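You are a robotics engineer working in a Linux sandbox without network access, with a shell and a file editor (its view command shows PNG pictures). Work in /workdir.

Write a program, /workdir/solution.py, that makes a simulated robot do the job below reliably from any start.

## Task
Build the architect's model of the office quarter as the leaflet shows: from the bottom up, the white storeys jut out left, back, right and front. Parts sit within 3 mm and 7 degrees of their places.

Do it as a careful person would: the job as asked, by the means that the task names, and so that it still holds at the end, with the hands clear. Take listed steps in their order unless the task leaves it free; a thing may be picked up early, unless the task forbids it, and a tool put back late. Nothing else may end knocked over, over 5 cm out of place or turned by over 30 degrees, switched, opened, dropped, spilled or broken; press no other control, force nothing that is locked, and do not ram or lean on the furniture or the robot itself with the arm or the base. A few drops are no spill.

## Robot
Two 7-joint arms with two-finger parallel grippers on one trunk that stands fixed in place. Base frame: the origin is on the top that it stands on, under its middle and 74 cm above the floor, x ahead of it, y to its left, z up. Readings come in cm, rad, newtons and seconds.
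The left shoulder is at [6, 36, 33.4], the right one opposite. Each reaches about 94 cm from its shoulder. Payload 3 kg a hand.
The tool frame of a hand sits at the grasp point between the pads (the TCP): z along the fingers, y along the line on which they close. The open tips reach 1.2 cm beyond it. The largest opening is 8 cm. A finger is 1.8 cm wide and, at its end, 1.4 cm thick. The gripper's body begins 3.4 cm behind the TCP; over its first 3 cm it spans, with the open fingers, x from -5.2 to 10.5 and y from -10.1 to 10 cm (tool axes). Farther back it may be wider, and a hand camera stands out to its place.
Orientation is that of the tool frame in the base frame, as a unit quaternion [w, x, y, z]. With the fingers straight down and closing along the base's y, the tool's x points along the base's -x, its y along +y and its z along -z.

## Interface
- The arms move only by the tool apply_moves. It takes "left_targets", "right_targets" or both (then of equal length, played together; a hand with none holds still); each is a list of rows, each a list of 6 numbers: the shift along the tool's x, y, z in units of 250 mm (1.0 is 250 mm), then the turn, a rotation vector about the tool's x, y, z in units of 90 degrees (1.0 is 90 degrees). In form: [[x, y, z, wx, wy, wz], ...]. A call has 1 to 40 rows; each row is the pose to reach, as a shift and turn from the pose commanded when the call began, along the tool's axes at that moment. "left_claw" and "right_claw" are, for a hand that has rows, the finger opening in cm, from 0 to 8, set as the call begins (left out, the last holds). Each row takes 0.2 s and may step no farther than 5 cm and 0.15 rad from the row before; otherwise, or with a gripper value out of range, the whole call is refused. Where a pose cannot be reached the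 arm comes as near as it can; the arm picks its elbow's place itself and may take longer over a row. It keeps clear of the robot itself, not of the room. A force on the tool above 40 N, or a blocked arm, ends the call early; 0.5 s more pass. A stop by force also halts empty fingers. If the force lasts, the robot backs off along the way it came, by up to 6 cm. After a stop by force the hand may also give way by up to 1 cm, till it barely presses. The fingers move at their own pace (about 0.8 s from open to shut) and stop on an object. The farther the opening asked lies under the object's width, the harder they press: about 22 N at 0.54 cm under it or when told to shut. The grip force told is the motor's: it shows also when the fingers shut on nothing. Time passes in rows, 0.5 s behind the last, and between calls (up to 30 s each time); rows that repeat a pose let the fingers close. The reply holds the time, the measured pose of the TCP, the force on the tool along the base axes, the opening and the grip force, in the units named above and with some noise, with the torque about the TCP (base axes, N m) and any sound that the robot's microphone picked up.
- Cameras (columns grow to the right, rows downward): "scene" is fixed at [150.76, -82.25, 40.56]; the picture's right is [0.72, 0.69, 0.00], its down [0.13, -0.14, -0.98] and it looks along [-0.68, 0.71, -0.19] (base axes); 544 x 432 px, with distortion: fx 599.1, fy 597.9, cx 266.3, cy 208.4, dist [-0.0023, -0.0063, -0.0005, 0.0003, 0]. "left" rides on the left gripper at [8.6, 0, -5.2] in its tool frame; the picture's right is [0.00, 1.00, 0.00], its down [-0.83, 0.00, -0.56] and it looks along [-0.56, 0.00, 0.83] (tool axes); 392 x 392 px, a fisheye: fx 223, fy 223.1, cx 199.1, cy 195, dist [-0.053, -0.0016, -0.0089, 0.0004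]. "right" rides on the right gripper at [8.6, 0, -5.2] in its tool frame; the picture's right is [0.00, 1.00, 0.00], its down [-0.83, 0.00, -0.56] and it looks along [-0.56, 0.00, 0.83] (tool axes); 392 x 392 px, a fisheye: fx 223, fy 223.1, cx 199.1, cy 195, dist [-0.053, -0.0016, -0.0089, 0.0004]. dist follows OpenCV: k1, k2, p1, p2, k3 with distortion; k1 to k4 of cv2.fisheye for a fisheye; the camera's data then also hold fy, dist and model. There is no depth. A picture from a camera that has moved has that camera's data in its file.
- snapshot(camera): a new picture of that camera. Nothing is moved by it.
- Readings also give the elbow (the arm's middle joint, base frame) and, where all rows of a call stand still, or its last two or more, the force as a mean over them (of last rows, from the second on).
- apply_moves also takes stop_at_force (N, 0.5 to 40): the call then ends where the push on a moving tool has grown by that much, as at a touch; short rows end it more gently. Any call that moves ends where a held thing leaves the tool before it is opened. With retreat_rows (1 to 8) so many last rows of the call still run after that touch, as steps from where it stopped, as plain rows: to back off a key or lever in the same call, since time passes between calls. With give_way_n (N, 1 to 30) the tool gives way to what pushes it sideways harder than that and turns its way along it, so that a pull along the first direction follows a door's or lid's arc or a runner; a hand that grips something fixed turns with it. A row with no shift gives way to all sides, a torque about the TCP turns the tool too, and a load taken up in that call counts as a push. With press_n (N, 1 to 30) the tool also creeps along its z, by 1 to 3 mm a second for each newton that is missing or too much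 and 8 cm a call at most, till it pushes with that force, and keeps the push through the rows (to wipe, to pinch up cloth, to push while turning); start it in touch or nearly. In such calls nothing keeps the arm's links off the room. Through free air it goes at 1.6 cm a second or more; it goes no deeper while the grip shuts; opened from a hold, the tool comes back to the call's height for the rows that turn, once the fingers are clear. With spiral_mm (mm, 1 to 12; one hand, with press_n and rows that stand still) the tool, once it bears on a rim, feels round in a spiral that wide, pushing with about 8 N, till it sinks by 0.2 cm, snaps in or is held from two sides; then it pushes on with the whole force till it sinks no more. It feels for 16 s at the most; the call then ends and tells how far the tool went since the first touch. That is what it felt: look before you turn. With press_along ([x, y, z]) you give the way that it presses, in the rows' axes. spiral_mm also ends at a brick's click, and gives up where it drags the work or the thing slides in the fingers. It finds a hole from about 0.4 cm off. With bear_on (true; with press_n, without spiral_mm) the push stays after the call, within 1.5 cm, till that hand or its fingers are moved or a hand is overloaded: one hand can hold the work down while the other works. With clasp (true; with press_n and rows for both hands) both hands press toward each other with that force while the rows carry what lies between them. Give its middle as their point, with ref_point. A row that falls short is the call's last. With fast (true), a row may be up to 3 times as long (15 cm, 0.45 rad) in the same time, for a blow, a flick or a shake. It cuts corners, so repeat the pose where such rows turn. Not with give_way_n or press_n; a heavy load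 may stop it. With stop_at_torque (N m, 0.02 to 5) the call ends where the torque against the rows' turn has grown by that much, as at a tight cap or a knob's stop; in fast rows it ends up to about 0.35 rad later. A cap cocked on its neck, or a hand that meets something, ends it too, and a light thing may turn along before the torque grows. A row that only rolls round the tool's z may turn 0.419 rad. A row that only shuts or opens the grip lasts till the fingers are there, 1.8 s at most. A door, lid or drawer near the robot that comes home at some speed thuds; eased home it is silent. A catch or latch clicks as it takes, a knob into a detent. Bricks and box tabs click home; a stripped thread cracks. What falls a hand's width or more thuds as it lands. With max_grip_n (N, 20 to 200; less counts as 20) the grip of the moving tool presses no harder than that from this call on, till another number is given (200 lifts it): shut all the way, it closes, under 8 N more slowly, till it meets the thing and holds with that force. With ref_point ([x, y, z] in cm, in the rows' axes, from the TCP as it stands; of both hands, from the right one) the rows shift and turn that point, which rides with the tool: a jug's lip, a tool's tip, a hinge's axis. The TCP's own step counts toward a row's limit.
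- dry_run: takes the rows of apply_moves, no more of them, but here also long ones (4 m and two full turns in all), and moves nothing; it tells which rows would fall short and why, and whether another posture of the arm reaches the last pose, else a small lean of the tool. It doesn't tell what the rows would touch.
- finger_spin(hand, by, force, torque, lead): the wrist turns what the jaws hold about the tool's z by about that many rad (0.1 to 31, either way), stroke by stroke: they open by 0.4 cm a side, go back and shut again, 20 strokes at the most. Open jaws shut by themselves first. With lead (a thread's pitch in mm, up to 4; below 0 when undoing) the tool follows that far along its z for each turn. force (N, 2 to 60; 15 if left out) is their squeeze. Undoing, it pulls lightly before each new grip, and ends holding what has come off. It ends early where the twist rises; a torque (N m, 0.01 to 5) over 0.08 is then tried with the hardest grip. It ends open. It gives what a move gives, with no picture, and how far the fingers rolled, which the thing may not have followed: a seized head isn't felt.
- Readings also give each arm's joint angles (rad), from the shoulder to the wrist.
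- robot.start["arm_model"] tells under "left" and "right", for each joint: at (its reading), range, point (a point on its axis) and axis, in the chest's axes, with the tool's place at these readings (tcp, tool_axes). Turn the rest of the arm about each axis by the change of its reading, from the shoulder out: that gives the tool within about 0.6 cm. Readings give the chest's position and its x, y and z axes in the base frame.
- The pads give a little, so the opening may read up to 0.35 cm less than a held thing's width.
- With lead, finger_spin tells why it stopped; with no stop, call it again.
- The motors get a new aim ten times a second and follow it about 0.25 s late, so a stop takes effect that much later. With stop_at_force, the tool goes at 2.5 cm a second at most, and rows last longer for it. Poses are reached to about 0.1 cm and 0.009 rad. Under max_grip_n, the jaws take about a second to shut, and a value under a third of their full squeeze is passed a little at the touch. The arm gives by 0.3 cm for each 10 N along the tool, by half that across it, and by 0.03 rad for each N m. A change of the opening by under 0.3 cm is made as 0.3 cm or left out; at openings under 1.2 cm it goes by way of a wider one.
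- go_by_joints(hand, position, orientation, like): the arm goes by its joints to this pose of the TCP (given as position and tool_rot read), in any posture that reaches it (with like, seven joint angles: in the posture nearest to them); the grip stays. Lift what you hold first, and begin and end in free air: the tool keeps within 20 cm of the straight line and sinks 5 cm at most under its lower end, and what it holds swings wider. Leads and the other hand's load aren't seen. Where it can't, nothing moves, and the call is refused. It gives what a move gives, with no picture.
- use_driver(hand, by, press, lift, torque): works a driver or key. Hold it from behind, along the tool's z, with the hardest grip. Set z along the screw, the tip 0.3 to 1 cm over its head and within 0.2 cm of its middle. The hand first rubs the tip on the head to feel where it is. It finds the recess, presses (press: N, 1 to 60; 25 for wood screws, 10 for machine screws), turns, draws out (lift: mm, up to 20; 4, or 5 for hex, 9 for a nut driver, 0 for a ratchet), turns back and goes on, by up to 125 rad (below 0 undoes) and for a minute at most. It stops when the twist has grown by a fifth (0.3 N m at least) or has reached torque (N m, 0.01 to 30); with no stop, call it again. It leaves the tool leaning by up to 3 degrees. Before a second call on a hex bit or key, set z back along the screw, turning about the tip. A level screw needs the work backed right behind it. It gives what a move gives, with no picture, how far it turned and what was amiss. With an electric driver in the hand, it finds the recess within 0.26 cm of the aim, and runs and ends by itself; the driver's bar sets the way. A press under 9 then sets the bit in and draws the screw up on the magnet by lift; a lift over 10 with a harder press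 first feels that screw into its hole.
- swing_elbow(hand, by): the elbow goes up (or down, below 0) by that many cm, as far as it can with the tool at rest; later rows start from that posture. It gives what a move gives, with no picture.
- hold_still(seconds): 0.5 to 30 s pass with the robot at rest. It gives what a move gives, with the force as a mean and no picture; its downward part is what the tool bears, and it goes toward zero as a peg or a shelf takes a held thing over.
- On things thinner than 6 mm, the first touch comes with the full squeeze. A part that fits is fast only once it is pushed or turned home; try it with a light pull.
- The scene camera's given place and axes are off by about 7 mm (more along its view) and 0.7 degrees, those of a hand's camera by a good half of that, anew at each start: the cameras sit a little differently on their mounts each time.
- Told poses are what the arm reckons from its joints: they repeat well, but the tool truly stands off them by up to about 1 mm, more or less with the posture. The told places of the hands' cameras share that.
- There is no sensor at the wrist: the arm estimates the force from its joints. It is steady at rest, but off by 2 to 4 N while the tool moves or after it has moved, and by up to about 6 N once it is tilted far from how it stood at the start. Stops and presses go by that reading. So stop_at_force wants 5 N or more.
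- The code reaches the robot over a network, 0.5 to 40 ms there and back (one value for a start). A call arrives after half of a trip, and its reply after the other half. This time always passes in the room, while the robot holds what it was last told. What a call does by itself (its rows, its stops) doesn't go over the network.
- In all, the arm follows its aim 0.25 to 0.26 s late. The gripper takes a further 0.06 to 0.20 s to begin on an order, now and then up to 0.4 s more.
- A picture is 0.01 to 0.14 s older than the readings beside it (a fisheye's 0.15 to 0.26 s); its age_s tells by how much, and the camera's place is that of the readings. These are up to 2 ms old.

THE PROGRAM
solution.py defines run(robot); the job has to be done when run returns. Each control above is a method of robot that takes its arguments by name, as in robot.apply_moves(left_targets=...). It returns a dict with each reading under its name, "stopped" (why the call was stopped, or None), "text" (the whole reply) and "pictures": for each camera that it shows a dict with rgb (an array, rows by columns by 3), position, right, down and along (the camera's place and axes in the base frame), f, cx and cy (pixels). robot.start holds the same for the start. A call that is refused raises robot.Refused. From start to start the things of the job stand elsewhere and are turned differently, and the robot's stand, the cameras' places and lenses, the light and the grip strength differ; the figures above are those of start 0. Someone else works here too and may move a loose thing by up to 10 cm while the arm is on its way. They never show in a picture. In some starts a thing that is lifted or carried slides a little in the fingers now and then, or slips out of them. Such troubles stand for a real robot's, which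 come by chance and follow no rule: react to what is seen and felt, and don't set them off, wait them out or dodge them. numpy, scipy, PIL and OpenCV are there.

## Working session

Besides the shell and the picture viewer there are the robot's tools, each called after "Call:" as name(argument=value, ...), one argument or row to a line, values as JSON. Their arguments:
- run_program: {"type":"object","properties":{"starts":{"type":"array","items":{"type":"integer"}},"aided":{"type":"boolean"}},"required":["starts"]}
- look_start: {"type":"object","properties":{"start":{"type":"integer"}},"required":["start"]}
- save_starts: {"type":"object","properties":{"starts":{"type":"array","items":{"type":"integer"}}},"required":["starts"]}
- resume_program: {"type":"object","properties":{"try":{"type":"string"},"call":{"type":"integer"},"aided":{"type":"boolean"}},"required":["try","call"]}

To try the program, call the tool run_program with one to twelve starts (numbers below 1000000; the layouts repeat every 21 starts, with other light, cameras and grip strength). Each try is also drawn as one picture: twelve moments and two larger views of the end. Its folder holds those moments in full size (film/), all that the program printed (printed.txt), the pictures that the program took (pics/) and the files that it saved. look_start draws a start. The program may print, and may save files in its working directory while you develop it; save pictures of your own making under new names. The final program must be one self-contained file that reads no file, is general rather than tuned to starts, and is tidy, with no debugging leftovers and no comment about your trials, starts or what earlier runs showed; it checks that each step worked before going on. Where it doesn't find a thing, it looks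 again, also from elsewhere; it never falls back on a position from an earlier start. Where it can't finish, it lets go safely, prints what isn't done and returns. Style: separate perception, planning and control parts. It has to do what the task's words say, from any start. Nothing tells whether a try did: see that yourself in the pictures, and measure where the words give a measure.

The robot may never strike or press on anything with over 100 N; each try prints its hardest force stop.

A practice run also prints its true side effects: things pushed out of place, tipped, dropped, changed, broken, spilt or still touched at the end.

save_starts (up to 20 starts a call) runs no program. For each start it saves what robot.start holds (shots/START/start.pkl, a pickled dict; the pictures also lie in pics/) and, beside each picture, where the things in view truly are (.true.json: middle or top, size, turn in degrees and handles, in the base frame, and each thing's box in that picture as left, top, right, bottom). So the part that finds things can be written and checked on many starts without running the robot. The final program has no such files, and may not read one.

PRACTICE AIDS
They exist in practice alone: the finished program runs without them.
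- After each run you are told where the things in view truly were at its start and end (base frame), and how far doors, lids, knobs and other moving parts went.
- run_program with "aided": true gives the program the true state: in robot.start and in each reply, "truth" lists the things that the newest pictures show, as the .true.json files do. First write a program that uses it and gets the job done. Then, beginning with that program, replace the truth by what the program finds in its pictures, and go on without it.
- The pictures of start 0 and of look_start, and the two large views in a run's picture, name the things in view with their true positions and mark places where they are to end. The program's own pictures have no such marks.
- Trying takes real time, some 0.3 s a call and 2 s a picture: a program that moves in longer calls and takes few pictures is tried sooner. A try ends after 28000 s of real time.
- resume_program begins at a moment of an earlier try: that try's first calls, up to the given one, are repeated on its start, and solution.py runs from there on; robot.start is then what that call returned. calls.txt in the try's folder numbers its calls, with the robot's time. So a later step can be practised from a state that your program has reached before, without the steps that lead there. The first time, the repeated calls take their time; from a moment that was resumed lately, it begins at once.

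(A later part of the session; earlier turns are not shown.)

Call:
run_program(
  starts=[1050,1051,1052,1053,1054,1055,1056,1057,1058,1059,1060,1061],
)

```text
start 1050: the program ran to its end; ended at 1195 s after 575 calls; force stops 0; side effects: none; picture: runs/029_start1050/film.png
truly, at the start (base frame, cm): site plinth middle [49.0, 12.8, 2.2], turned 90.0 degrees; lobby block middle [65.9, -5.8, 2.4], turned 25.0 degrees; jutting storey middle [65.5, -18.4, 2.5], turned 90.0 degrees; jutting storey middle [57.3, -16.1, 2.5], turned -7.0 degrees; jutting storey middle [57.0, -7.1, 2.5], turned 90.0 degrees; jutting storey middle [49.2, -18.4, 2.5], turned 93.0 degrees; roof garden middle [48.7, -7.2, 2.1], turned 82.0 degrees; tower top middle [36.8, -15.0, 1.9], turned -68.0 degrees; spire middle [69.9, 3.8, 2.8], turned -36.0 degrees; wing floor middle [67.2, 45.2, 2.3], turned -16.0 degrees; wing floor middle [57.0, 47.2, 2.3], turned 115.0 degrees; solar roof middle [49.0, 43.3, 1.7], turned 95.0 degrees; round hall middle [65.8, 33.5, 2.4], turned 160.0 degrees; dome middle [57.1, 30.5, 2.4], turned 161.0 degrees; footbridge middle [42.2, 39.7, 2.6], turned 76.0 degrees; model tree middle [55.5, -24.6, 2.5], turned -163.0 degrees
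truly, at the end (base frame, cm): site plinth middle [49.0, 12.8, 2.2], turned 90.0 degrees; lobby block middle [45.5, 6.8, 4.2], turned 90.0 degrees; jutting storey middle [45.6, 8.2, 11.3], turned 90.0 degrees; jutting storey middle [45.6, 5.5, 6.5], turned -90.0 degrees; jutting storey middle [46.9, 6.9, 13.6], turned 0.0 degrees; jutting storey middle [44.3, 6.9, 8.9], turned 180.0 degrees; roof garden middle [45.6, 6.8, 15.6], turned 0.0 degrees; tower top middle [45.7, 6.8, 17.3], turned 0.0 degrees; spire middle [45.7, 6.8, 20.4], turned -38.0 degrees; wing floor middle [43.1, 19.6, 6.1], turned -90.0 degrees; wing floor middle [43.1, 19.6, 4.1], turned 90.0 degrees; solar roof middle [43.1, 19.6, 7.5], turned -90.0 degrees; round hall middle [54.5, 20.6, 4.2], turned 144.0 degrees; dome middle [54.5, 20.6, 6.4], turned 129.0 degrees; footbridge middle [54.0, 12.8, 3.3], turned -90.0 degrees; model tree middle [48.6, 19.8, 4.1], turned -4.0 degrees
lobby block: the lobby block is not where it was.
The model is built.
1484 s, 575 calls, 168 pictures

start 1051: the program ran to its end; ended at 1998 s after 952 calls; force stops 0; side effects: model dome on the floor; picture: runs/029_start1051/film.png
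truly, at the start (base frame, cm): site plinth middle [49.0, 12.8, 2.2], turned 90.0 degrees; lobby block middle [64.4, -4.2, 2.4], turned 91.0 degrees; jutting storey middle [67.1, -18.4, 2.5], turned -136.0 degrees; jutting storey middle [57.5, -18.5, 2.5], turned -90.0 degrees; jutting storey middle [57.0, -7.1, 2.5], turned 90.0 degrees; jutting storey middle [48.7, -16.5, 2.5], turned -158.0 degrees; roof garden middle [47.0, -8.3, 2.1], turned -107.0 degrees; tower top middle [33.6, -15.7, 1.2], turned 158.0 degrees; spire middle [60.9, 4.8, 3.7], turned 81.0 degrees; wing floor middle [65.7, 45.8, 2.3], turned -99.0 degrees; wing floor middle [57.3, 43.3, 2.3], turned 86.0 degrees; solar roof middle [48.1, 47.5, 1.7], turned 63.0 degrees; round hall middle [65.0, 32.3, 2.4], turned 90.0 degrees; dome middle [70.9, 10.3, 2.1], turned -72.0 degrees; footbridge middle [40.9, 31.6, 2.6], turned 33.0 degrees; model tree middle [61.6, 8.5, 2.1], turned 133.0 degrees
truly, at the end (base frame, cm): site plinth middle [49.0, 12.8, 2.2], turned 90.0 degrees; lobby block middle [45.6, 6.9, 4.2], turned 90.0 degrees; jutting storey middle [45.6, 5.6, 6.5], turned -90.0 degrees; jutting storey middle [46.9, 6.9, 13.6], turned 0.0 degrees; jutting storey middle [44.3, 6.9, 8.9], turned 180.0 degrees; jutting storey middle [45.5, 8.2, 11.3], turned 90.0 degrees; roof garden middle [45.6, 6.8, 15.6], turned -90.0 degrees; tower top middle [45.6, 6.8, 17.3], turned 180.0 degrees; spire middle [45.5, 6.8, 20.4], turned -50.0 degrees; wing floor middle [43.1, 19.6, 6.1], turned 90.0 degrees; wing floor middle [43.1, 19.6, 4.1], turned -90.0 degrees; solar roof middle [43.2, 19.6, 7.5], turned -90.0 degrees; round hall middle [54.6, 20.6, 4.2], turned 120.0 degrees; footbridge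 middle [54.1, 12.8, 3.3], turned -90.0 degrees; model tree middle [56.4, 7.0, 4.1], turned 4.0 degrees; model tree middle [52.4, 2.8, 4.1], turned -139.0 degrees
solar roof: the solar roof slipped out of the fingers.
dome: the dome slipped out of the fingers.
tree 3: the tree slipped out of the fingers.
tree 1: it leans in its hole.
Not done: dome.
2049 s, 952 calls, 322 pictures

start 1052: the program ran to its end; ended at 1288 s after 614 calls; force stops 0; side effects: none; picture: runs/029_start1052/film.png
truly, at the start (base frame, cm): site plinth middle [48.7, 13.2, 2.2], turned 91.0 degrees; lobby block middle [65.4, -6.5, 2.4], turned 96.0 degrees; jutting storey middle [65.8, -17.7, 2.5], turned 91.0 degrees; jutting storey middle [57.8, -17.9, 2.5], turned -89.0 degrees; jutting storey middle [57.1, -6.5, 2.5], turned 91.0 degrees; jutting storey middle [49.5, -18.0, 2.5], turned 94.0 degrees; roof garden middle [48.8, -6.8, 2.1], turned 83.0 degrees; tower top middle [40.2, -9.1, 2.1], turned 62.0 degrees; spire middle [60.8, 15.9, 3.7], turned -178.0 degrees; wing floor middle [69.0, 50.8, 2.1], turned 84.0 degrees; wing floor middle [56.4, 43.9, 2.3], turned 87.0 degrees; solar roof middle [48.1, 43.7, 1.7], turned 96.0 degrees; round hall middle [68.1, 34.1, 2.4], turned -91.0 degrees; dome middle [54.3, 30.3, 2.4], turned -38.0 degrees; footbridge middle [38.8, 40.2, 2.6], turned 128.0 degrees; model tree middle [62.2, 2.8, 2.3], turned -77.0 degrees
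truly, at the end (base frame, cm): site plinth middle [48.7, 13.2, 2.2], turned 91.0 degrees; lobby block middle [45.4, 7.1, 4.2], turned -179.0 degrees; jutting storey middle [46.7, 7.1, 13.6], turned 1.0 degrees; jutting storey middle [45.4, 5.9, 6.5], turned -89.0 degrees; jutting storey middle [44.1, 7.1, 8.9], turned -179.0 degrees; jutting storey middle [45.4, 8.4, 11.3], turned 91.0 degrees; roof garden middle [45.5, 7.1, 15.6], turned 1.0 degrees; tower top middle [45.5, 7.1, 17.3], turned 91.0 degrees; spire middle [45.5, 7.1, 20.4], turned 154.0 degrees; wing floor middle [42.6, 19.8, 6.1], turned -89.0 degrees; wing floor middle [42.6, 19.8, 4.1], turned -89.0 degrees; solar roof middle [42.6, 19.9, 7.5], turned -89.0 degrees; round hall middle [54.1, 21.0, 4.2], turned -62.0 degrees; dome middle [54.1, 21.0, 6.4], turned 0.0 degrees; footbridge middle [53.8, 13.3, 3.3], turned 91.0 degrees; model tree middle [56.2, 7.5, 4.1], turned 32.0 degrees
upper wing floor: the wing floor slipped out of the fingers.
dome: the dome slipped out of the fingers.
tree 4: it leans in its hole.
The model is built.
1602 s, 614 calls, 175 pictures

start 1053: the program ran to its end; ended at 1142 s after 554 calls; force stops 0; side effects: none; picture: runs/029_start1053/film.png
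truly, at the start (base frame, cm): site plinth middle [49.4, 12.7, 2.2], turned 90.0 degrees; lobby block middle [65.8, -7.2, 2.4], turned 95.0 degrees; jutting storey middle [66.0, -18.4, 2.5], turned 90.0 degrees; jutting storey middle [58.0, -18.5, 2.5], turned -90.0 degrees; jutting storey middle [57.5, -7.1, 2.5], turned 90.0 degrees; jutting storey middle [49.8, -18.5, 2.5], turned 93.0 degrees; roof garden middle [49.9, -5.3, 2.1], turned -17.0 degrees; tower top middle [39.7, -4.5, 2.1], turned -157.0 degrees; spire middle [68.4, 22.1, 3.7], turned 168.0 degrees; wing floor middle [60.1, 47.9, 2.3], turned -58.0 degrees; wing floor middle [52.9, 36.9, 2.3], turned 4.0 degrees; solar roof middle [49.6, 49.9, 1.6], turned -77.0 degrees; round hall middle [65.3, 32.3, 2.4], turned 90.0 degrees; dome middle [57.4, 29.8, 2.4], turned 102.0 degrees; footbridge middle [39.3, 41.6, 2.6], turned 98.0 degrees; model tree middle [64.6, -1.1, 2.0], turned 54.0 degrees
truly, at the end (base frame, cm): site plinth middle [49.4, 12.7, 2.2], turned 90.0 degrees; lobby block middle [45.9, 6.7, 4.2], turned -180.0 degrees; jutting storey middle [46.0, 8.0, 11.3], turned 90.0 degrees; jutting storey middle [45.9, 5.5, 6.5], turned -89.0 degrees; jutting storey middle [47.2, 6.7, 13.6], turned 1.0 degrees; jutting storey middle [44.7, 6.8, 8.9], turned -180.0 degrees; roof garden middle [45.9, 6.7, 15.6], turned 0.0 degrees; tower top middle [46.0, 6.6, 17.3], turned 0.0 degrees; spire middle [46.0, 6.6, 20.4], turned 143.0 degrees; wing floor middle [43.4, 19.5, 4.1], turned -90.0 degrees; wing floor middle [43.4, 19.4, 6.1], turned -90.0 degrees; solar roof middle [43.4, 19.5, 7.5], turned 90.0 degrees; round hall middle [54.9, 20.5, 4.2], turned 99.0 degrees; dome middle [54.9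, 20.5, 6.4], turned 49.0 degrees; footbridge middle [54.4, 12.7, 3.3], turned -90.0 degrees; model tree middle [56.8, 7.0, 4.1], turned 30.0 degrees
The model is built.
1489 s, 554 calls, 156 pictures

start 1054: the program ran to its end; ended at 1183 s after 586 calls; force stops 0; side effects: none; picture: runs/029_start1054/film.png
truly, at the start (base frame, cm): site plinth middle [47.5, 16.1, 2.2], turned 89.0 degrees; lobby block middle [66.4, -3.1, 2.4], turned 174.0 degrees; jutting storey middle [63.4, -15.4, 2.5], turned 89.0 degrees; jutting storey middle [55.4, -15.4, 2.5], turned -91.0 degrees; jutting storey middle [55.1, -4.0, 2.5], turned 89.0 degrees; jutting storey middle [47.1, -15.1, 2.5], turned 92.0 degrees; roof garden middle [47.3, -6.6, 2.1], turned 0.0 degrees; tower top middle [40.1, -12.1, 2.1], turned 60.0 degrees; spire middle [67.1, 13.3, 3.7], turned -156.0 degrees; wing floor middle [65.1, 44.0, 2.3], turned 177.0 degrees; wing floor middle [56.3, 46.4, 2.3], turned 85.0 degrees; solar roof middle [47.4, 45.1, 1.7], turned 45.0 degrees; round hall middle [63.8, 35.3, 2.4], turned 89.0 degrees; dome middle [55.3, 35.4, 2.4], turned 89.0 degrees; footbridge middle [38.0, 36.7, 2.2], turned -6.0 degrees; model tree middle [67.1, 8.2, 2.0], turned 169.0 degrees
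truly, at the end (base frame, cm): site plinth middle [47.4, 16.0, 2.2], turned 89.0 degrees; lobby block middle [43.9, 10.1, 4.2], turned -91.0 degrees; jutting storey middle [42.6, 10.1, 8.9], turned 179.0 degrees; jutting storey middle [43.9, 8.8, 6.5], turned -91.0 degrees; jutting storey middle [45.2, 10.1, 13.6], turned -1.0 degrees; jutting storey middle [43.9, 11.4, 11.3], turned 89.0 degrees; roof garden middle [43.8, 10.1, 15.6], turned -1.0 degrees; tower top middle [43.9, 10.1, 17.3], turned 89.0 degrees; spire middle [43.9, 10.1, 20.4], turned -179.0 degrees; wing floor middle [41.6, 22.9, 4.1], turned 89.0 degrees; wing floor middle [41.6, 22.9, 6.1], turned -91.0 degrees; solar roof middle [41.6, 22.9, 7.5], turned -92.0 degrees; round hall middle [53.1, 23.6, 4.2], turned 34.0 degrees; dome middle [53.2, 23.6, 6.4], turned 88.0 degrees; footbridge middle [52.4, 15.9, 3.3], turned 89.0 degrees; model tree middle [54.7, 10.0, 4.1], turned 29.0 degrees
tree 1: it leans in its hole.
tree 3: it leans in its hole.
The model is built.
1524 s, 586 calls, 163 pictures

start 1055: the program ran to its end; ended at 917 s after 475 calls; force stops 0; side effects: none; picture: runs/029_start1055/film.png
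truly, at the start (base frame, cm): site plinth middle [48.4, 12.1, 2.2], turned 89.0 degrees; lobby block middle [69.8, 4.7, 2.1], turned 94.0 degrees; jutting storey middle [64.9, -17.0, 2.5], turned -81.0 degrees; jutting storey middle [56.3, -19.1, 2.5], turned 118.0 degrees; jutting storey middle [56.2, -7.9, 2.5], turned 89.0 degrees; jutting storey middle [48.3, -19.1, 2.5], turned 92.0 degrees; roof garden middle [47.9, -7.9, 2.1], turned 81.0 degrees; tower top middle [41.0, -20.0, 2.1], turned -90.0 degrees; spire middle [69.6, 22.1, 2.8], turned -43.0 degrees; wing floor middle [65.2, 42.4, 2.3], turned 92.0 degrees; wing floor middle [57.5, 50.1, 2.1], turned 78.0 degrees; solar roof middle [48.7, 42.6, 1.7], turned 94.0 degrees; round hall middle [67.2, 28.2, 2.4], turned -103.0 degrees; dome middle [50.3, 33.7, 2.4], turned 9.0 degrees; footbridge middle [40.3, 35.0, 2.6], turned 50.0 degrees; model tree middle [67.4, -1.9, 2.0], turned 102.0 degrees
truly, at the end (base frame, cm): site plinth middle [48.4, 12.1, 2.2], turned 89.0 degrees; lobby block middle [44.9, 6.2, 4.2], turned -1.0 degrees; jutting storey middle [44.8, 4.9, 6.5], turned -90.0 degrees; jutting storey middle [44.9, 7.5, 11.3], turned 90.0 degrees; jutting storey middle [43.6, 6.2, 8.9], turned 179.0 degrees; jutting storey middle [46.2, 6.2, 13.6], turned 0.0 degrees; roof garden middle [44.9, 6.2, 15.6], turned 0.0 degrees; tower top middle [44.9, 6.1, 17.3], turned 0.0 degrees; spire middle [44.8, 6.1, 20.4], turned -64.0 degrees; wing floor middle [42.5, 19.0, 4.1], turned 89.0 degrees; wing floor middle [42.4, 19.0, 6.1], turned -90.0 degrees; solar roof middle [42.5, 19.0, 7.5], turned -90.0 degrees; round hall middle [54.0, 19.8, 4.2], turned -54.0 degrees; dome middle [54.1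, 19.8, 6.4], turned -8.0 degrees; footbridge middle [53.4, 12.0, 3.3], turned -91.0 degrees; model tree middle [51.6, 2.1, 4.1], turned -106.0 degrees
The model is built.
1262 s, 475 calls, 134 pictures

start 1056: the program ran to its end; ended at 1116 s after 550 calls; force stops 0; side effects: none; picture: runs/029_start1056/film.png
truly, at the start (base frame, cm): site plinth middle [49.0, 12.8, 2.2], turned 90.0 degrees; lobby block middle [67.9, -10.4, 2.4], turned -3.0 degrees; jutting storey middle [65.5, -18.4, 2.5], turned 90.0 degrees; jutting storey middle [57.5, -18.5, 2.5], turned -90.0 degrees; jutting storey middle [57.0, -7.1, 2.5], turned 90.0 degrees; jutting storey middle [49.2, -18.4, 2.5], turned 93.0 degrees; roof garden middle [48.7, -7.2, 2.1], turned 82.0 degrees; tower top middle [42.5, -8.0, 2.1], turned -78.0 degrees; spire middle [63.2, 13.6, 3.7], turned 176.0 degrees; wing floor middle [66.9, 50.1, 2.2], turned 138.0 degrees; wing floor middle [56.6, 44.6, 2.3], turned 100.0 degrees; solar roof middle [49.0, 43.3, 1.7], turned 95.0 degrees; round hall middle [70.9, 36.7, 2.0], turned -145.0 degrees; dome middle [56.5, 32.3, 2.4], turned 90.0 degrees; footbridge middle [42.0, 42.0, 2.6], turned -63.0 degrees; model tree middle [70.4, 17.8, 2.5], turned 82.0 degrees
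truly, at the end (base frame, cm): site plinth middle [49.0, 12.8, 2.2], turned 90.0 degrees; lobby block middle [45.6, 6.9, 4.2], turned 0.0 degrees; jutting storey middle [45.6, 8.2, 11.3], turned 90.0 degrees; jutting storey middle [45.6, 5.5, 6.5], turned -90.0 degrees; jutting storey middle [44.3, 6.8, 8.9], turned -180.0 degrees; jutting storey middle [46.9, 6.9, 13.6], turned 0.0 degrees; roof garden middle [45.6, 6.8, 15.6], turned 0.0 degrees; tower top middle [45.6, 6.8, 17.3], turned 0.0 degrees; spire middle [45.7, 6.8, 20.4], turned 170.0 degrees; wing floor middle [43.0, 19.6, 6.1], turned 90.0 degrees; wing floor middle [43.0, 19.6, 4.1], turned 90.0 degrees; solar roof middle [43.0, 19.6, 7.5], turned -90.0 degrees; round hall middle [54.6, 20.6, 4.2], turned -130.0 degrees; dome middle [54.6, 20.6, 6.4], turned 59.0 degrees; footbridge middle [54.0, 12.9, 3.3], turned -90.0 degrees; model tree middle [48.6, 19.8, 4.1], turned -98.0 degrees
tree 1: it leans in its hole.
tree 1: it leans in its hole.
The model is built.
1443 s, 550 calls, 157 pictures

start 1057: the program ran to its end; ended at 1293 s after 601 calls; force stops 0; side effects: none; picture: runs/029_start1057/film.png
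truly, at the start (base frame, cm): site plinth middle [49.0, 12.8, 2.2], turned 90.0 degrees; lobby block middle [65.3, -7.2, 2.4], turned 95.0 degrees; jutting storey middle [65.5, -18.4, 2.5], turned 90.0 degrees; jutting storey middle [57.5, -18.5, 2.5], turned -90.0 degrees; jutting storey middle [57.0, -7.1, 2.5], turned 90.0 degrees; jutting storey middle [48.9, -22.2, 2.5], turned -124.0 degrees; roof garden middle [47.6, -12.7, 2.1], turned 133.0 degrees; tower top middle [33.7, -14.7, 1.2], turned 12.0 degrees; spire middle [71.9, 7.3, 0.6], turned -103.0 degrees; wing floor middle [65.5, 43.3, 2.3], turned 93.0 degrees; wing floor middle [57.3, 43.3, 2.3], turned 86.0 degrees; solar roof middle [48.0, 49.7, 1.7], turned -117.0 degrees; round hall middle [70.5, 25.5, 2.1], turned 120.0 degrees; dome middle [70.6, 12.7, 2.1], turned 174.0 degrees; footbridge middle [39.6, 35.7, 2.6], turned -18.0 degrees; model tree middle [68.0, 17.3, 2.3], turned 132.0 degrees
truly, at the end (base frame, cm): site plinth middle [49.0, 12.8, 2.2], turned 90.0 degrees; lobby block middle [45.5, 6.8, 4.2], turned -180.0 degrees; jutting storey middle [45.5, 8.1, 11.3], turned 90.0 degrees; jutting storey middle [46.8, 6.8, 13.6], turned 0.0 degrees; jutting storey middle [44.2, 6.8, 8.9], turned 180.0 degrees; jutting storey middle [45.6, 5.5, 6.5], turned -90.0 degrees; roof garden middle [45.5, 6.8, 15.6], turned 180.0 degrees; tower top middle [45.6, 6.7, 17.3], turned 0.0 degrees; spire middle [45.6, 6.7, 20.4], turned 30.0 degrees; wing floor middle [43.0, 19.6, 4.1], turned 90.0 degrees; wing floor middle [43.1, 19.6, 6.1], turned 90.0 degrees; solar roof middle [43.1, 19.5, 7.5], turned 90.0 degrees; round hall middle [54.5, 20.5, 4.2], turned 135.0 degrees; dome middle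 [54.6, 20.5, 6.4], turned -174.0 degrees; footbridge middle [54.0, 12.7, 3.3], turned -90.0 degrees; model tree middle [56.4, 6.9, 4.1], turned 89.0 degrees
lower wing floor: the wing floor is not where it was.
tree 3: the tree did not stay where it was put.
The model is built.
1568 s, 601 calls, 173 pictures

start 1058: the program ran to its end; ended at 1201 s after 566 calls; force stops 0; side effects: none; picture: runs/029_start1058/film.png
truly, at the start (base frame, cm): site plinth middle [44.1, 18.5, 2.2], turned 91.0 degrees; lobby block middle [64.5, 4.0, 2.4], turned 168.0 degrees; jutting storey middle [61.1, -12.4, 2.5], turned 91.0 degrees; jutting storey middle [53.1, -12.6, 2.5], turned -89.0 degrees; jutting storey middle [52.5, -1.2, 2.5], turned 91.0 degrees; jutting storey middle [43.7, -15.1, 2.5], turned -10.0 degrees; roof garden middle [44.2, -1.5, 2.1], turned 83.0 degrees; tower top middle [35.0, -16.6, 2.1], turned 73.0 degrees; spire middle [60.6, 48.6, 3.7], turned 169.0 degrees; wing floor middle [58.3, 55.5, 2.3], turned -93.0 degrees; wing floor middle [51.9, 49.1, 2.3], turned 87.0 degrees; solar roof middle [43.6, 49.0, 1.7], turned 96.0 degrees; round hall middle [60.3, 43.1, 2.4], turned 33.0 degrees; dome middle [47.9, 38.0, 2.4], turned -2.0 degrees; footbridge middle [29.2, 37.0, 1.0], turned 89.0 degrees; model tree middle [57.0, 12.5, 2.1], turned 173.0 degrees
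truly, at the end (base frame, cm): site plinth middle [44.1, 18.5, 2.2], turned 91.0 degrees; lobby block middle [40.8, 12.5, 4.2], turned -89.0 degrees; jutting storey middle [40.8, 13.8, 11.3], turned 91.0 degrees; jutting storey middle [40.8, 11.2, 6.5], turned -89.0 degrees; jutting storey middle [39.5, 12.5, 8.9], turned -179.0 degrees; jutting storey middle [42.1, 12.5, 13.6], turned 1.0 degrees; roof garden middle [40.9, 12.5, 15.6], turned 91.0 degrees; tower top middle [40.9, 12.5, 17.3], turned -89.0 degrees; spire middle [40.9, 12.4, 20.4], turned 135.0 degrees; wing floor middle [38.0, 25.2, 6.1], turned -89.0 degrees; wing floor middle [38.0, 25.2, 4.1], turned 91.0 degrees; solar roof middle [38.1, 25.2, 7.5], turned -89.0 degrees; round hall middle [49.5, 26.4, 4.2], turned -17.0 degrees; dome middle [49.5, 26.4, 6.4], turned -4.0 degrees; footbridge middle [49.1, 18.6, 3.3], turned 91.0 degrees; model tree middle [51.6, 12.9, 4.1], turned -29.0 degrees
tree 3: the tree is not where it was.
The model is built.
1528 s, 566 calls, 166 pictures

start 1059: the program ran to its end; ended at 1001 s after 493 calls; force stops 0; side effects: none; picture: runs/029_start1059/film.png
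truly, at the start (base frame, cm): site plinth middle [49.2, 8.1, 2.2], turned 88.0 degrees; lobby block middle [67.6, -13.4, 2.4], turned 179.0 degrees; jutting storey middle [64.4, -23.8, 2.5], turned 88.0 degrees; jutting storey middle [56.5, -22.3, 2.5], turned 71.0 degrees; jutting storey middle [56.4, -12.2, 2.5], turned 88.0 degrees; jutting storey middle [48.2, -23.1, 2.5], turned 91.0 degrees; roof garden middle [48.1, -11.9, 2.1], turned 80.0 degrees; tower top middle [38.7, -11.3, 2.1], turned 150.0 degrees; spire middle [63.0, 5.7, 3.7], turned 40.0 degrees; wing floor middle [67.0, 41.8, 2.3], turned -63.0 degrees; wing floor middle [58.7, 38.2, 2.3], turned 84.0 degrees; solar roof middle [51.8, 38.5, 1.7], turned -89.0 degrees; round hall middle [66.0, 26.9, 2.4], turned 88.0 degrees; dome middle [58.5, 26.5, 2.4], turned -155.0 degrees; footbridge middle [40.7, 30.8, 2.6], turned -65.0 degrees; model tree middle [73.7, -0.9, 1.1], turned 90.0 degrees
truly, at the end (base frame, cm): site plinth middle [49.2, 8.1, 2.2], turned 88.0 degrees; lobby block middle [45.5, 2.2, 4.2], turned -92.0 degrees; jutting storey middle [45.5, 1.0, 6.5], turned -92.0 degrees; jutting storey middle [45.6, 3.6, 11.3], turned 88.0 degrees; jutting storey middle [44.3, 2.4, 8.9], turned 178.0 degrees; jutting storey middle [46.9, 2.3, 13.6], turned -3.0 degrees; roof garden middle [45.6, 2.3, 15.6], turned 88.0 degrees; tower top middle [45.5, 2.4, 17.3], turned 178.0 degrees; spire middle [45.5, 2.4, 20.4], turned -16.0 degrees; wing floor middle [43.6, 15.1, 4.1], turned -92.0 degrees; wing floor middle [43.6, 15.1, 6.1], turned -92.0 degrees; solar roof middle [43.6, 15.1, 7.5], turned -92.0 degrees; round hall middle [55.1, 15.6, 4.2], turned 70.0 degrees; dome middle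 [55.1, 15.6, 6.4], turned 178.0 degrees; footbridge middle [54.2, 7.8, 3.3], turned -92.0 degrees; model tree middle [52.2, -2.0, 4.1], turned -17.0 degrees
The model is built.
1342 s, 493 calls, 136 pictures

start 1060: the program ran to its end; ended at 1146 s after 542 calls; force stops 0; side effects: none; picture: runs/029_start1060/film.png
truly, at the start (base frame, cm): site plinth middle [47.6, 9.3, 2.2], turned -3.0 degrees; lobby block middle [69.4, -7.4, 2.4], turned -115.0 degrees; jutting storey middle [65.5, -18.3, 2.5], turned 90.0 degrees; jutting storey middle [57.5, -18.4, 2.5], turned -90.0 degrees; jutting storey middle [58.6, -7.4, 2.5], turned 96.0 degrees; jutting storey middle [49.2, -18.2, 2.5], turned 93.0 degrees; roof garden middle [48.7, -7.0, 2.1], turned 82.0 degrees; tower top middle [36.3, -10.9, 1.8], turned 139.0 degrees; spire middle [61.1, 2.7, 2.2], turned 55.0 degrees; wing floor middle [66.3, 41.3, 2.3], turned -161.0 degrees; wing floor middle [57.6, 43.4, 2.3], turned 86.0 degrees; solar roof middle [47.4, 45.9, 1.7], turned -163.0 degrees; round hall middle [65.2, 32.4, 2.4], turned 90.0 degrees; dome middle [51.7, 27.9, 2.4], turned 124.0 degrees; footbridge middle [39.2, 30.2, 2.6], turned -44.0 degrees; model tree middle [68.2, -0.4, 2.0], turned 131.0 degrees
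truly, at the end (base frame, cm): site plinth middle [47.6, 9.3, 2.2], turned -3.0 degrees; lobby block middle [41.8, 13.1, 4.2], turned 177.0 degrees; jutting storey middle [41.8, 11.8, 13.6], turned -93.0 degrees; jutting storey middle [43.2, 13.0, 11.3], turned -3.0 degrees; jutting storey middle [40.6, 13.1, 6.5], turned 177.0 degrees; jutting storey middle [41.9, 14.4, 8.9], turned 87.0 degrees; roof garden middle [41.9, 13.1, 15.6], turned 87.0 degrees; tower top middle [41.8, 13.1, 17.3], turned 177.0 degrees; spire middle [41.8, 13.1, 20.4], turned -21.0 degrees; wing floor middle [54.8, 14.9, 4.1], turned 177.0 degrees; wing floor middle [54.8, 14.8, 6.1], turned -3.0 degrees; solar roof middle [54.8, 14.8, 7.5], turned 177.0 degrees; round hall middle [55.2, 3.4, 4.2], turned 26.0 degrees; dome middle [55.2, 3.3, 6.4], turned 117.0 degrees; footbridge middle [47.3, 4.3, 3.3], turned 177.0 degrees; model tree middle [37.5, 6.4, 4.1], turned -49.0 degrees
The model is built.
1475 s, 542 calls, 163 pictures

start 1061: the program ran to its end; ended at 1218 s after 567 calls; force stops 0; side effects: none; picture: runs/029_start1061/film.png
truly, at the start (base frame, cm): site plinth middle [49.0, 12.8, 2.2], turned 90.0 degrees; lobby block middle [65.3, -7.2, 2.4], turned 95.0 degrees; jutting storey middle [65.5, -18.4, 2.5], turned 90.0 degrees; jutting storey middle [57.5, -18.5, 2.5], turned -90.0 degrees; jutting storey middle [57.0, -7.1, 2.5], turned 90.0 degrees; jutting storey middle [49.2, -18.4, 2.5], turned 93.0 degrees; roof garden middle [48.7, -7.2, 2.1], turned 82.0 degrees; tower top middle [37.0, -18.2, 2.0], turned 132.0 degrees; spire middle [70.2, 11.0, 2.8], turned -16.0 degrees; wing floor middle [70.0, 45.6, 2.2], turned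 73.0 degrees; wing floor middle [57.3, 43.3, 2.3], turned 86.0 degrees; solar roof middle [47.6, 40.3, 1.7], turned -105.0 degrees; round hall middle [65.0, 32.3, 2.4], turned 90.0 degrees; dome middle [56.5, 32.3, 2.4], turned 90.0 degrees; footbridge middle [38.7, 38.7, 2.6], turned 85.0 degrees; model tree middle [62.4, 6.1, 2.0], turned -140.0 degrees
truly, at the end (base frame, cm): site plinth middle [49.0, 12.8, 2.2], turned 90.0 degrees; lobby block middle [45.5, 6.9, 4.2], turned 180.0 degrees; jutting storey middle [46.8, 6.9, 13.6], turned 0.0 degrees; jutting storey middle [45.5, 5.6, 6.5], turned -90.0 degrees; jutting storey middle [44.2, 6.9, 8.9], turned 180.0 degrees; jutting storey middle [45.5, 8.2, 11.3], turned 90.0 degrees; roof garden middle [45.5, 6.9, 15.6], turned 0.0 degrees; tower top middle [45.5, 6.9, 17.3], turned -90.0 degrees; spire middle [45.6, 6.9, 20.4], turned -18.0 degrees; wing floor middle [43.1, 19.6, 6.1], turned -90.0 degrees; wing floor middle [43.0, 19.6, 4.1], turned -90.0 degrees; solar roof middle [43.1, 19.6, 7.5], turned 90.0 degrees; round hall middle [54.5, 20.6, 4.2], turned 92.0 degrees; dome middle [54.5, 20.6, 6.4], turned 80.0 degrees; footbridge middle [54.0, 12.8, 3.3], turned -90.0 degrees; model tree middle [56.3, 7.0, 4.1], turned 0.0 degrees
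solar roof: the solar roof slipped out of the fingers.
tree 4: it leans in its hole.
storey jutting back: the storey slipped out of the fingers.
The model is built.
1534 s, 567 calls, 165 pictures
```

```bash
cd /workdir; ls; ls src dev; wc -l src/*.py; ls runs | tail -30
```

```text
dev
layouts.txt
pics
runs
shots
solution.py
src
start0
dev:
base.py
build.sh
core.py
crop.py
data.py
debug.py
e1.py
edit.py
end021.txt
end028.txt
endcheck.py
exp1.py
fake.py
ff.sh
fin.py
found_008_start0.pkl
found_008_start10.pkl
found_008_start15.pkl
found_008_start16.pkl
found_008_start7.pkl
found_008_start8.pkl
found_009_start0.pkl
found_009_start1.pkl
found_009_start10.pkl
lr.py
mc1.pkl
mc2.pkl
post.py
probe.py
scene.py
seats.py
seg.sh
sh.py
solution_v20.py
solution_v22.py
stage.py
stage_023.py
stage_028.py
sum.sh
sv.py
t_att.py
t_cal.py
t_dig.py
t_drift.py
t_find.py
t_ho.py
t_lane.py
t_lay.py
t_lobby.py
t_m.py
t_mc.py
t_mc2.py
t_mcd.py
t_mcg.py
t_mcs.py
t_or.py
t_parts.py
t_perch.py
t_pl.py
t_pl2.py
t_plan.py
t_post.py
t_retry.py
t_roof.py
t_s10.py
t_seat.py
t_series.py
t_show.py
t_side.py
t_spots.py
t_state.py
t_survey.py
t_tree.py
t_x.py
t_y.py
touch.py
tower.py
tr.sh
vis.py
why.py

src:
1_geometry.py
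2_kit.py
3_perception.py
4_planning.py
5_control.py
6_job.py
   194 src/1_geometry.py
   413 src/2_kit.py
   887 src/3_perception.py
   813 src/4_planning.py
   160 src/5_control.py
   765 src/6_job.py
  3232 total
027_start1028
027_start1030
027_start1031
027_start1035
027_start1036
027_start1037
028_start1038
028_start1039
028_start1040
028_start1041
028_start1042
028_start1043
028_start1044
028_start1045
028_start1046
028_start1047
028_start1048
028_start1049
029_start1050
029_start1051
029_start1052
029_start1053
029_start1054
029_start1055
029_start1056
029_start1057
029_start1058
029_start1059
029_start1060
029_start1061
```

```bash
cd /workdir; ls runs/029_start1051 | head -20; grep -n "==== \|PLAN [a-mo-z]\|TROUBLE\|DRAG\|STAGED\|LOOKED\|pick " runs/029_start1051/log.txt | cut -c1-220 | tail -50; cat runs/029_start1051/printed.txt | tail
```

```text
calls.txt
film
film.png
log.txt
pics
printed.txt
solution.py
v000.pkl
v001.pkl
v002.pkl
v003.pkl
v004.pkl
v005.pkl
v006.pkl
v007.pkl
v008.pkl
v009.pkl
v010.pkl
v011.pkl
v012.pkl
356:[1189 c438 p154] ==== step 8 tree 3
357:[1189 c438 p154] PLAN tree cost 9.9 seats True 0.5s
358:      pick left c1.6 tcp [57.83 37.62  2.5 ] lean 0 yaw -150 w0.5 o2.3 hold [-0.33  0.    0.95]
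368:[1203 c448 p156] TROUBLE the tree slipped out of the fingers [58.78 38.14  5.65]
377:[1228 c463 p163] LOOKED [58.78 38.14  5.65] 2s missing ['dome'] 
379:[1228 c463 p163] ==== step 8 tree 3
380:[1230 c463 p163] PLAN tree cost 10.8 seats True 1.7s
381:      pick left c2.5 tcp [59.04 36.71  2.83] lean 15 yaw 30 w0.5 o2.3 hold [0.75 0.   0.75]
413:[1301 c500 p172] ==== step 9 tree 4
414:[1304 c500 p172] PLAN tree cost 9.9 seats False 0.7s
415:      pick left c4.7 tcp [61.96  9.63  2.75] lean 13 yaw 19 w2.6 o3.7 hold [-0.51 -0.06  3.57]
417:[1304 c500 p172] PLAN tree cost 9.9 seats False 1.9s
418:      pick left c4.7 tcp [61.96  9.63  2.75] lean 13 yaw 19 w2.6 o3.7 hold [-0.51 -0.06  3.57]
436:[1327 c518 p176] ==== step 9 tree 4
437:[1329 c518 p176] PLAN tree cost 11.0 seats True 1.8s
438:      pick left c2.6 tcp [47.54 37.44  2.4 ] lean 0 yaw 29 w0.5 o2.3 hold [-0.33  0.    0.95]
471:[1390 c553 p185] ==== check_model
495:[1419 c572 p192] ==== straighten tree 1
516:[1450 c591 p196] ==== check_model
548:[1504 c627 p209] ==== step 10 lobby block
549:[1507 c627 p209] PLAN lobby block cost 4.1 seats True 3.0s
550:      pick right c3.6 tcp [64.39 -4.18  2.82] lean 0 yaw 90 w5.6 o6.2 hold [ 0.   -0.    1.83]
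569:[1536 c642 p213] ==== step 11 storey jutting left
570:[1538 c642 p213] PLAN storey cost 1.3 seats True 1.7s
571:      pick right c0.7 tcp [ 67.02 -18.38   2.64] lean 2 yaw 44 w5.0 o6.8 hold [1.3  0.   1.53]
592:[1580 c659 p217] ==== step 12 storey jutting back
593:[1581 c659 p217] PLAN storey cost 1.3 seats True 1.2s
594:      pick left c0.8 tcp [56.93 -7.07  2.63] lean 1 yaw -91 w5.0 o6.8 hold [1.3  0.   1.53]
615:[1612 c675 p221] ==== step 13 storey jutting right
616:[1613 c675 p221] PLAN storey cost 1.7 seats True 0.8s
617:      pick left c1.2 tcp [ 48.68 -16.46   2.63] lean 2 yaw 22 w5.0 o6.1 hold [1.3  0.   1.53]
637:[1645 c690 p225] ==== step 14 storey jutting front
638:[1645 c690 p225] PLAN storey cost 1.2 seats True 0.4s
639:      pick right c0.5 tcp [ 57.38 -18.46   2.6 ] lean 1 yaw 90 w5.0 o6.8 hold [1.3  0.   1.53]
657:[1674 c706 p229] ==== step 15 roof garden
658:[1675 c706 p229] PLAN roof garden cost 1.3 seats True 0.6s
659:      pick right c0.8 tcp [46.97 -8.23  2.55] lean 0 yaw 73 w5.0 o6.8 hold [ 0.   -0.    1.53]
677:[1701 c721 p233] ==== step 16 tower top
678:[1702 c721 p233] PLAN tower top cost 1.0 seats True 1.0s
679:      pick left c0.6 tcp [ 33.52 -15.66   1.63] lean 1 yaw -22 w3.4 o5.2 hold [-0.    0.    1.53]
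697:[1739 c737 p237] ==== step 17 spire
698:[1739 c737 p237] PLAN spire cost 1.8 seats True 0.2s
699:      pick right c1.3 tcp [60.84  4.97  3.5 ] lean 0 yaw 174 w1.4 o3.2 hold [-0.    0.    2.58]
718:[1777 c757 p242] ==== check_model
753:[1833 c795 p255] ==== step 4 dome
760:[1885 c834 p273] ==== step 4 dome
767:[1942 c873 p291] ==== step 4 dome
774:[1990 c911 p309] ==== step 4 dome
776:[1990 c911 p309] ==== check_model
813:[2047 c951 p322] TROUBLE the job ends None
solar roof: the solar roof slipped out of the fingers.
dome: the dome slipped out of the fingers.
tree 3: the tree slipped out of the fingers.
tree 1: it leans in its hole.
Not done: dome.
2049 s, 952 calls, 322 pictures
```

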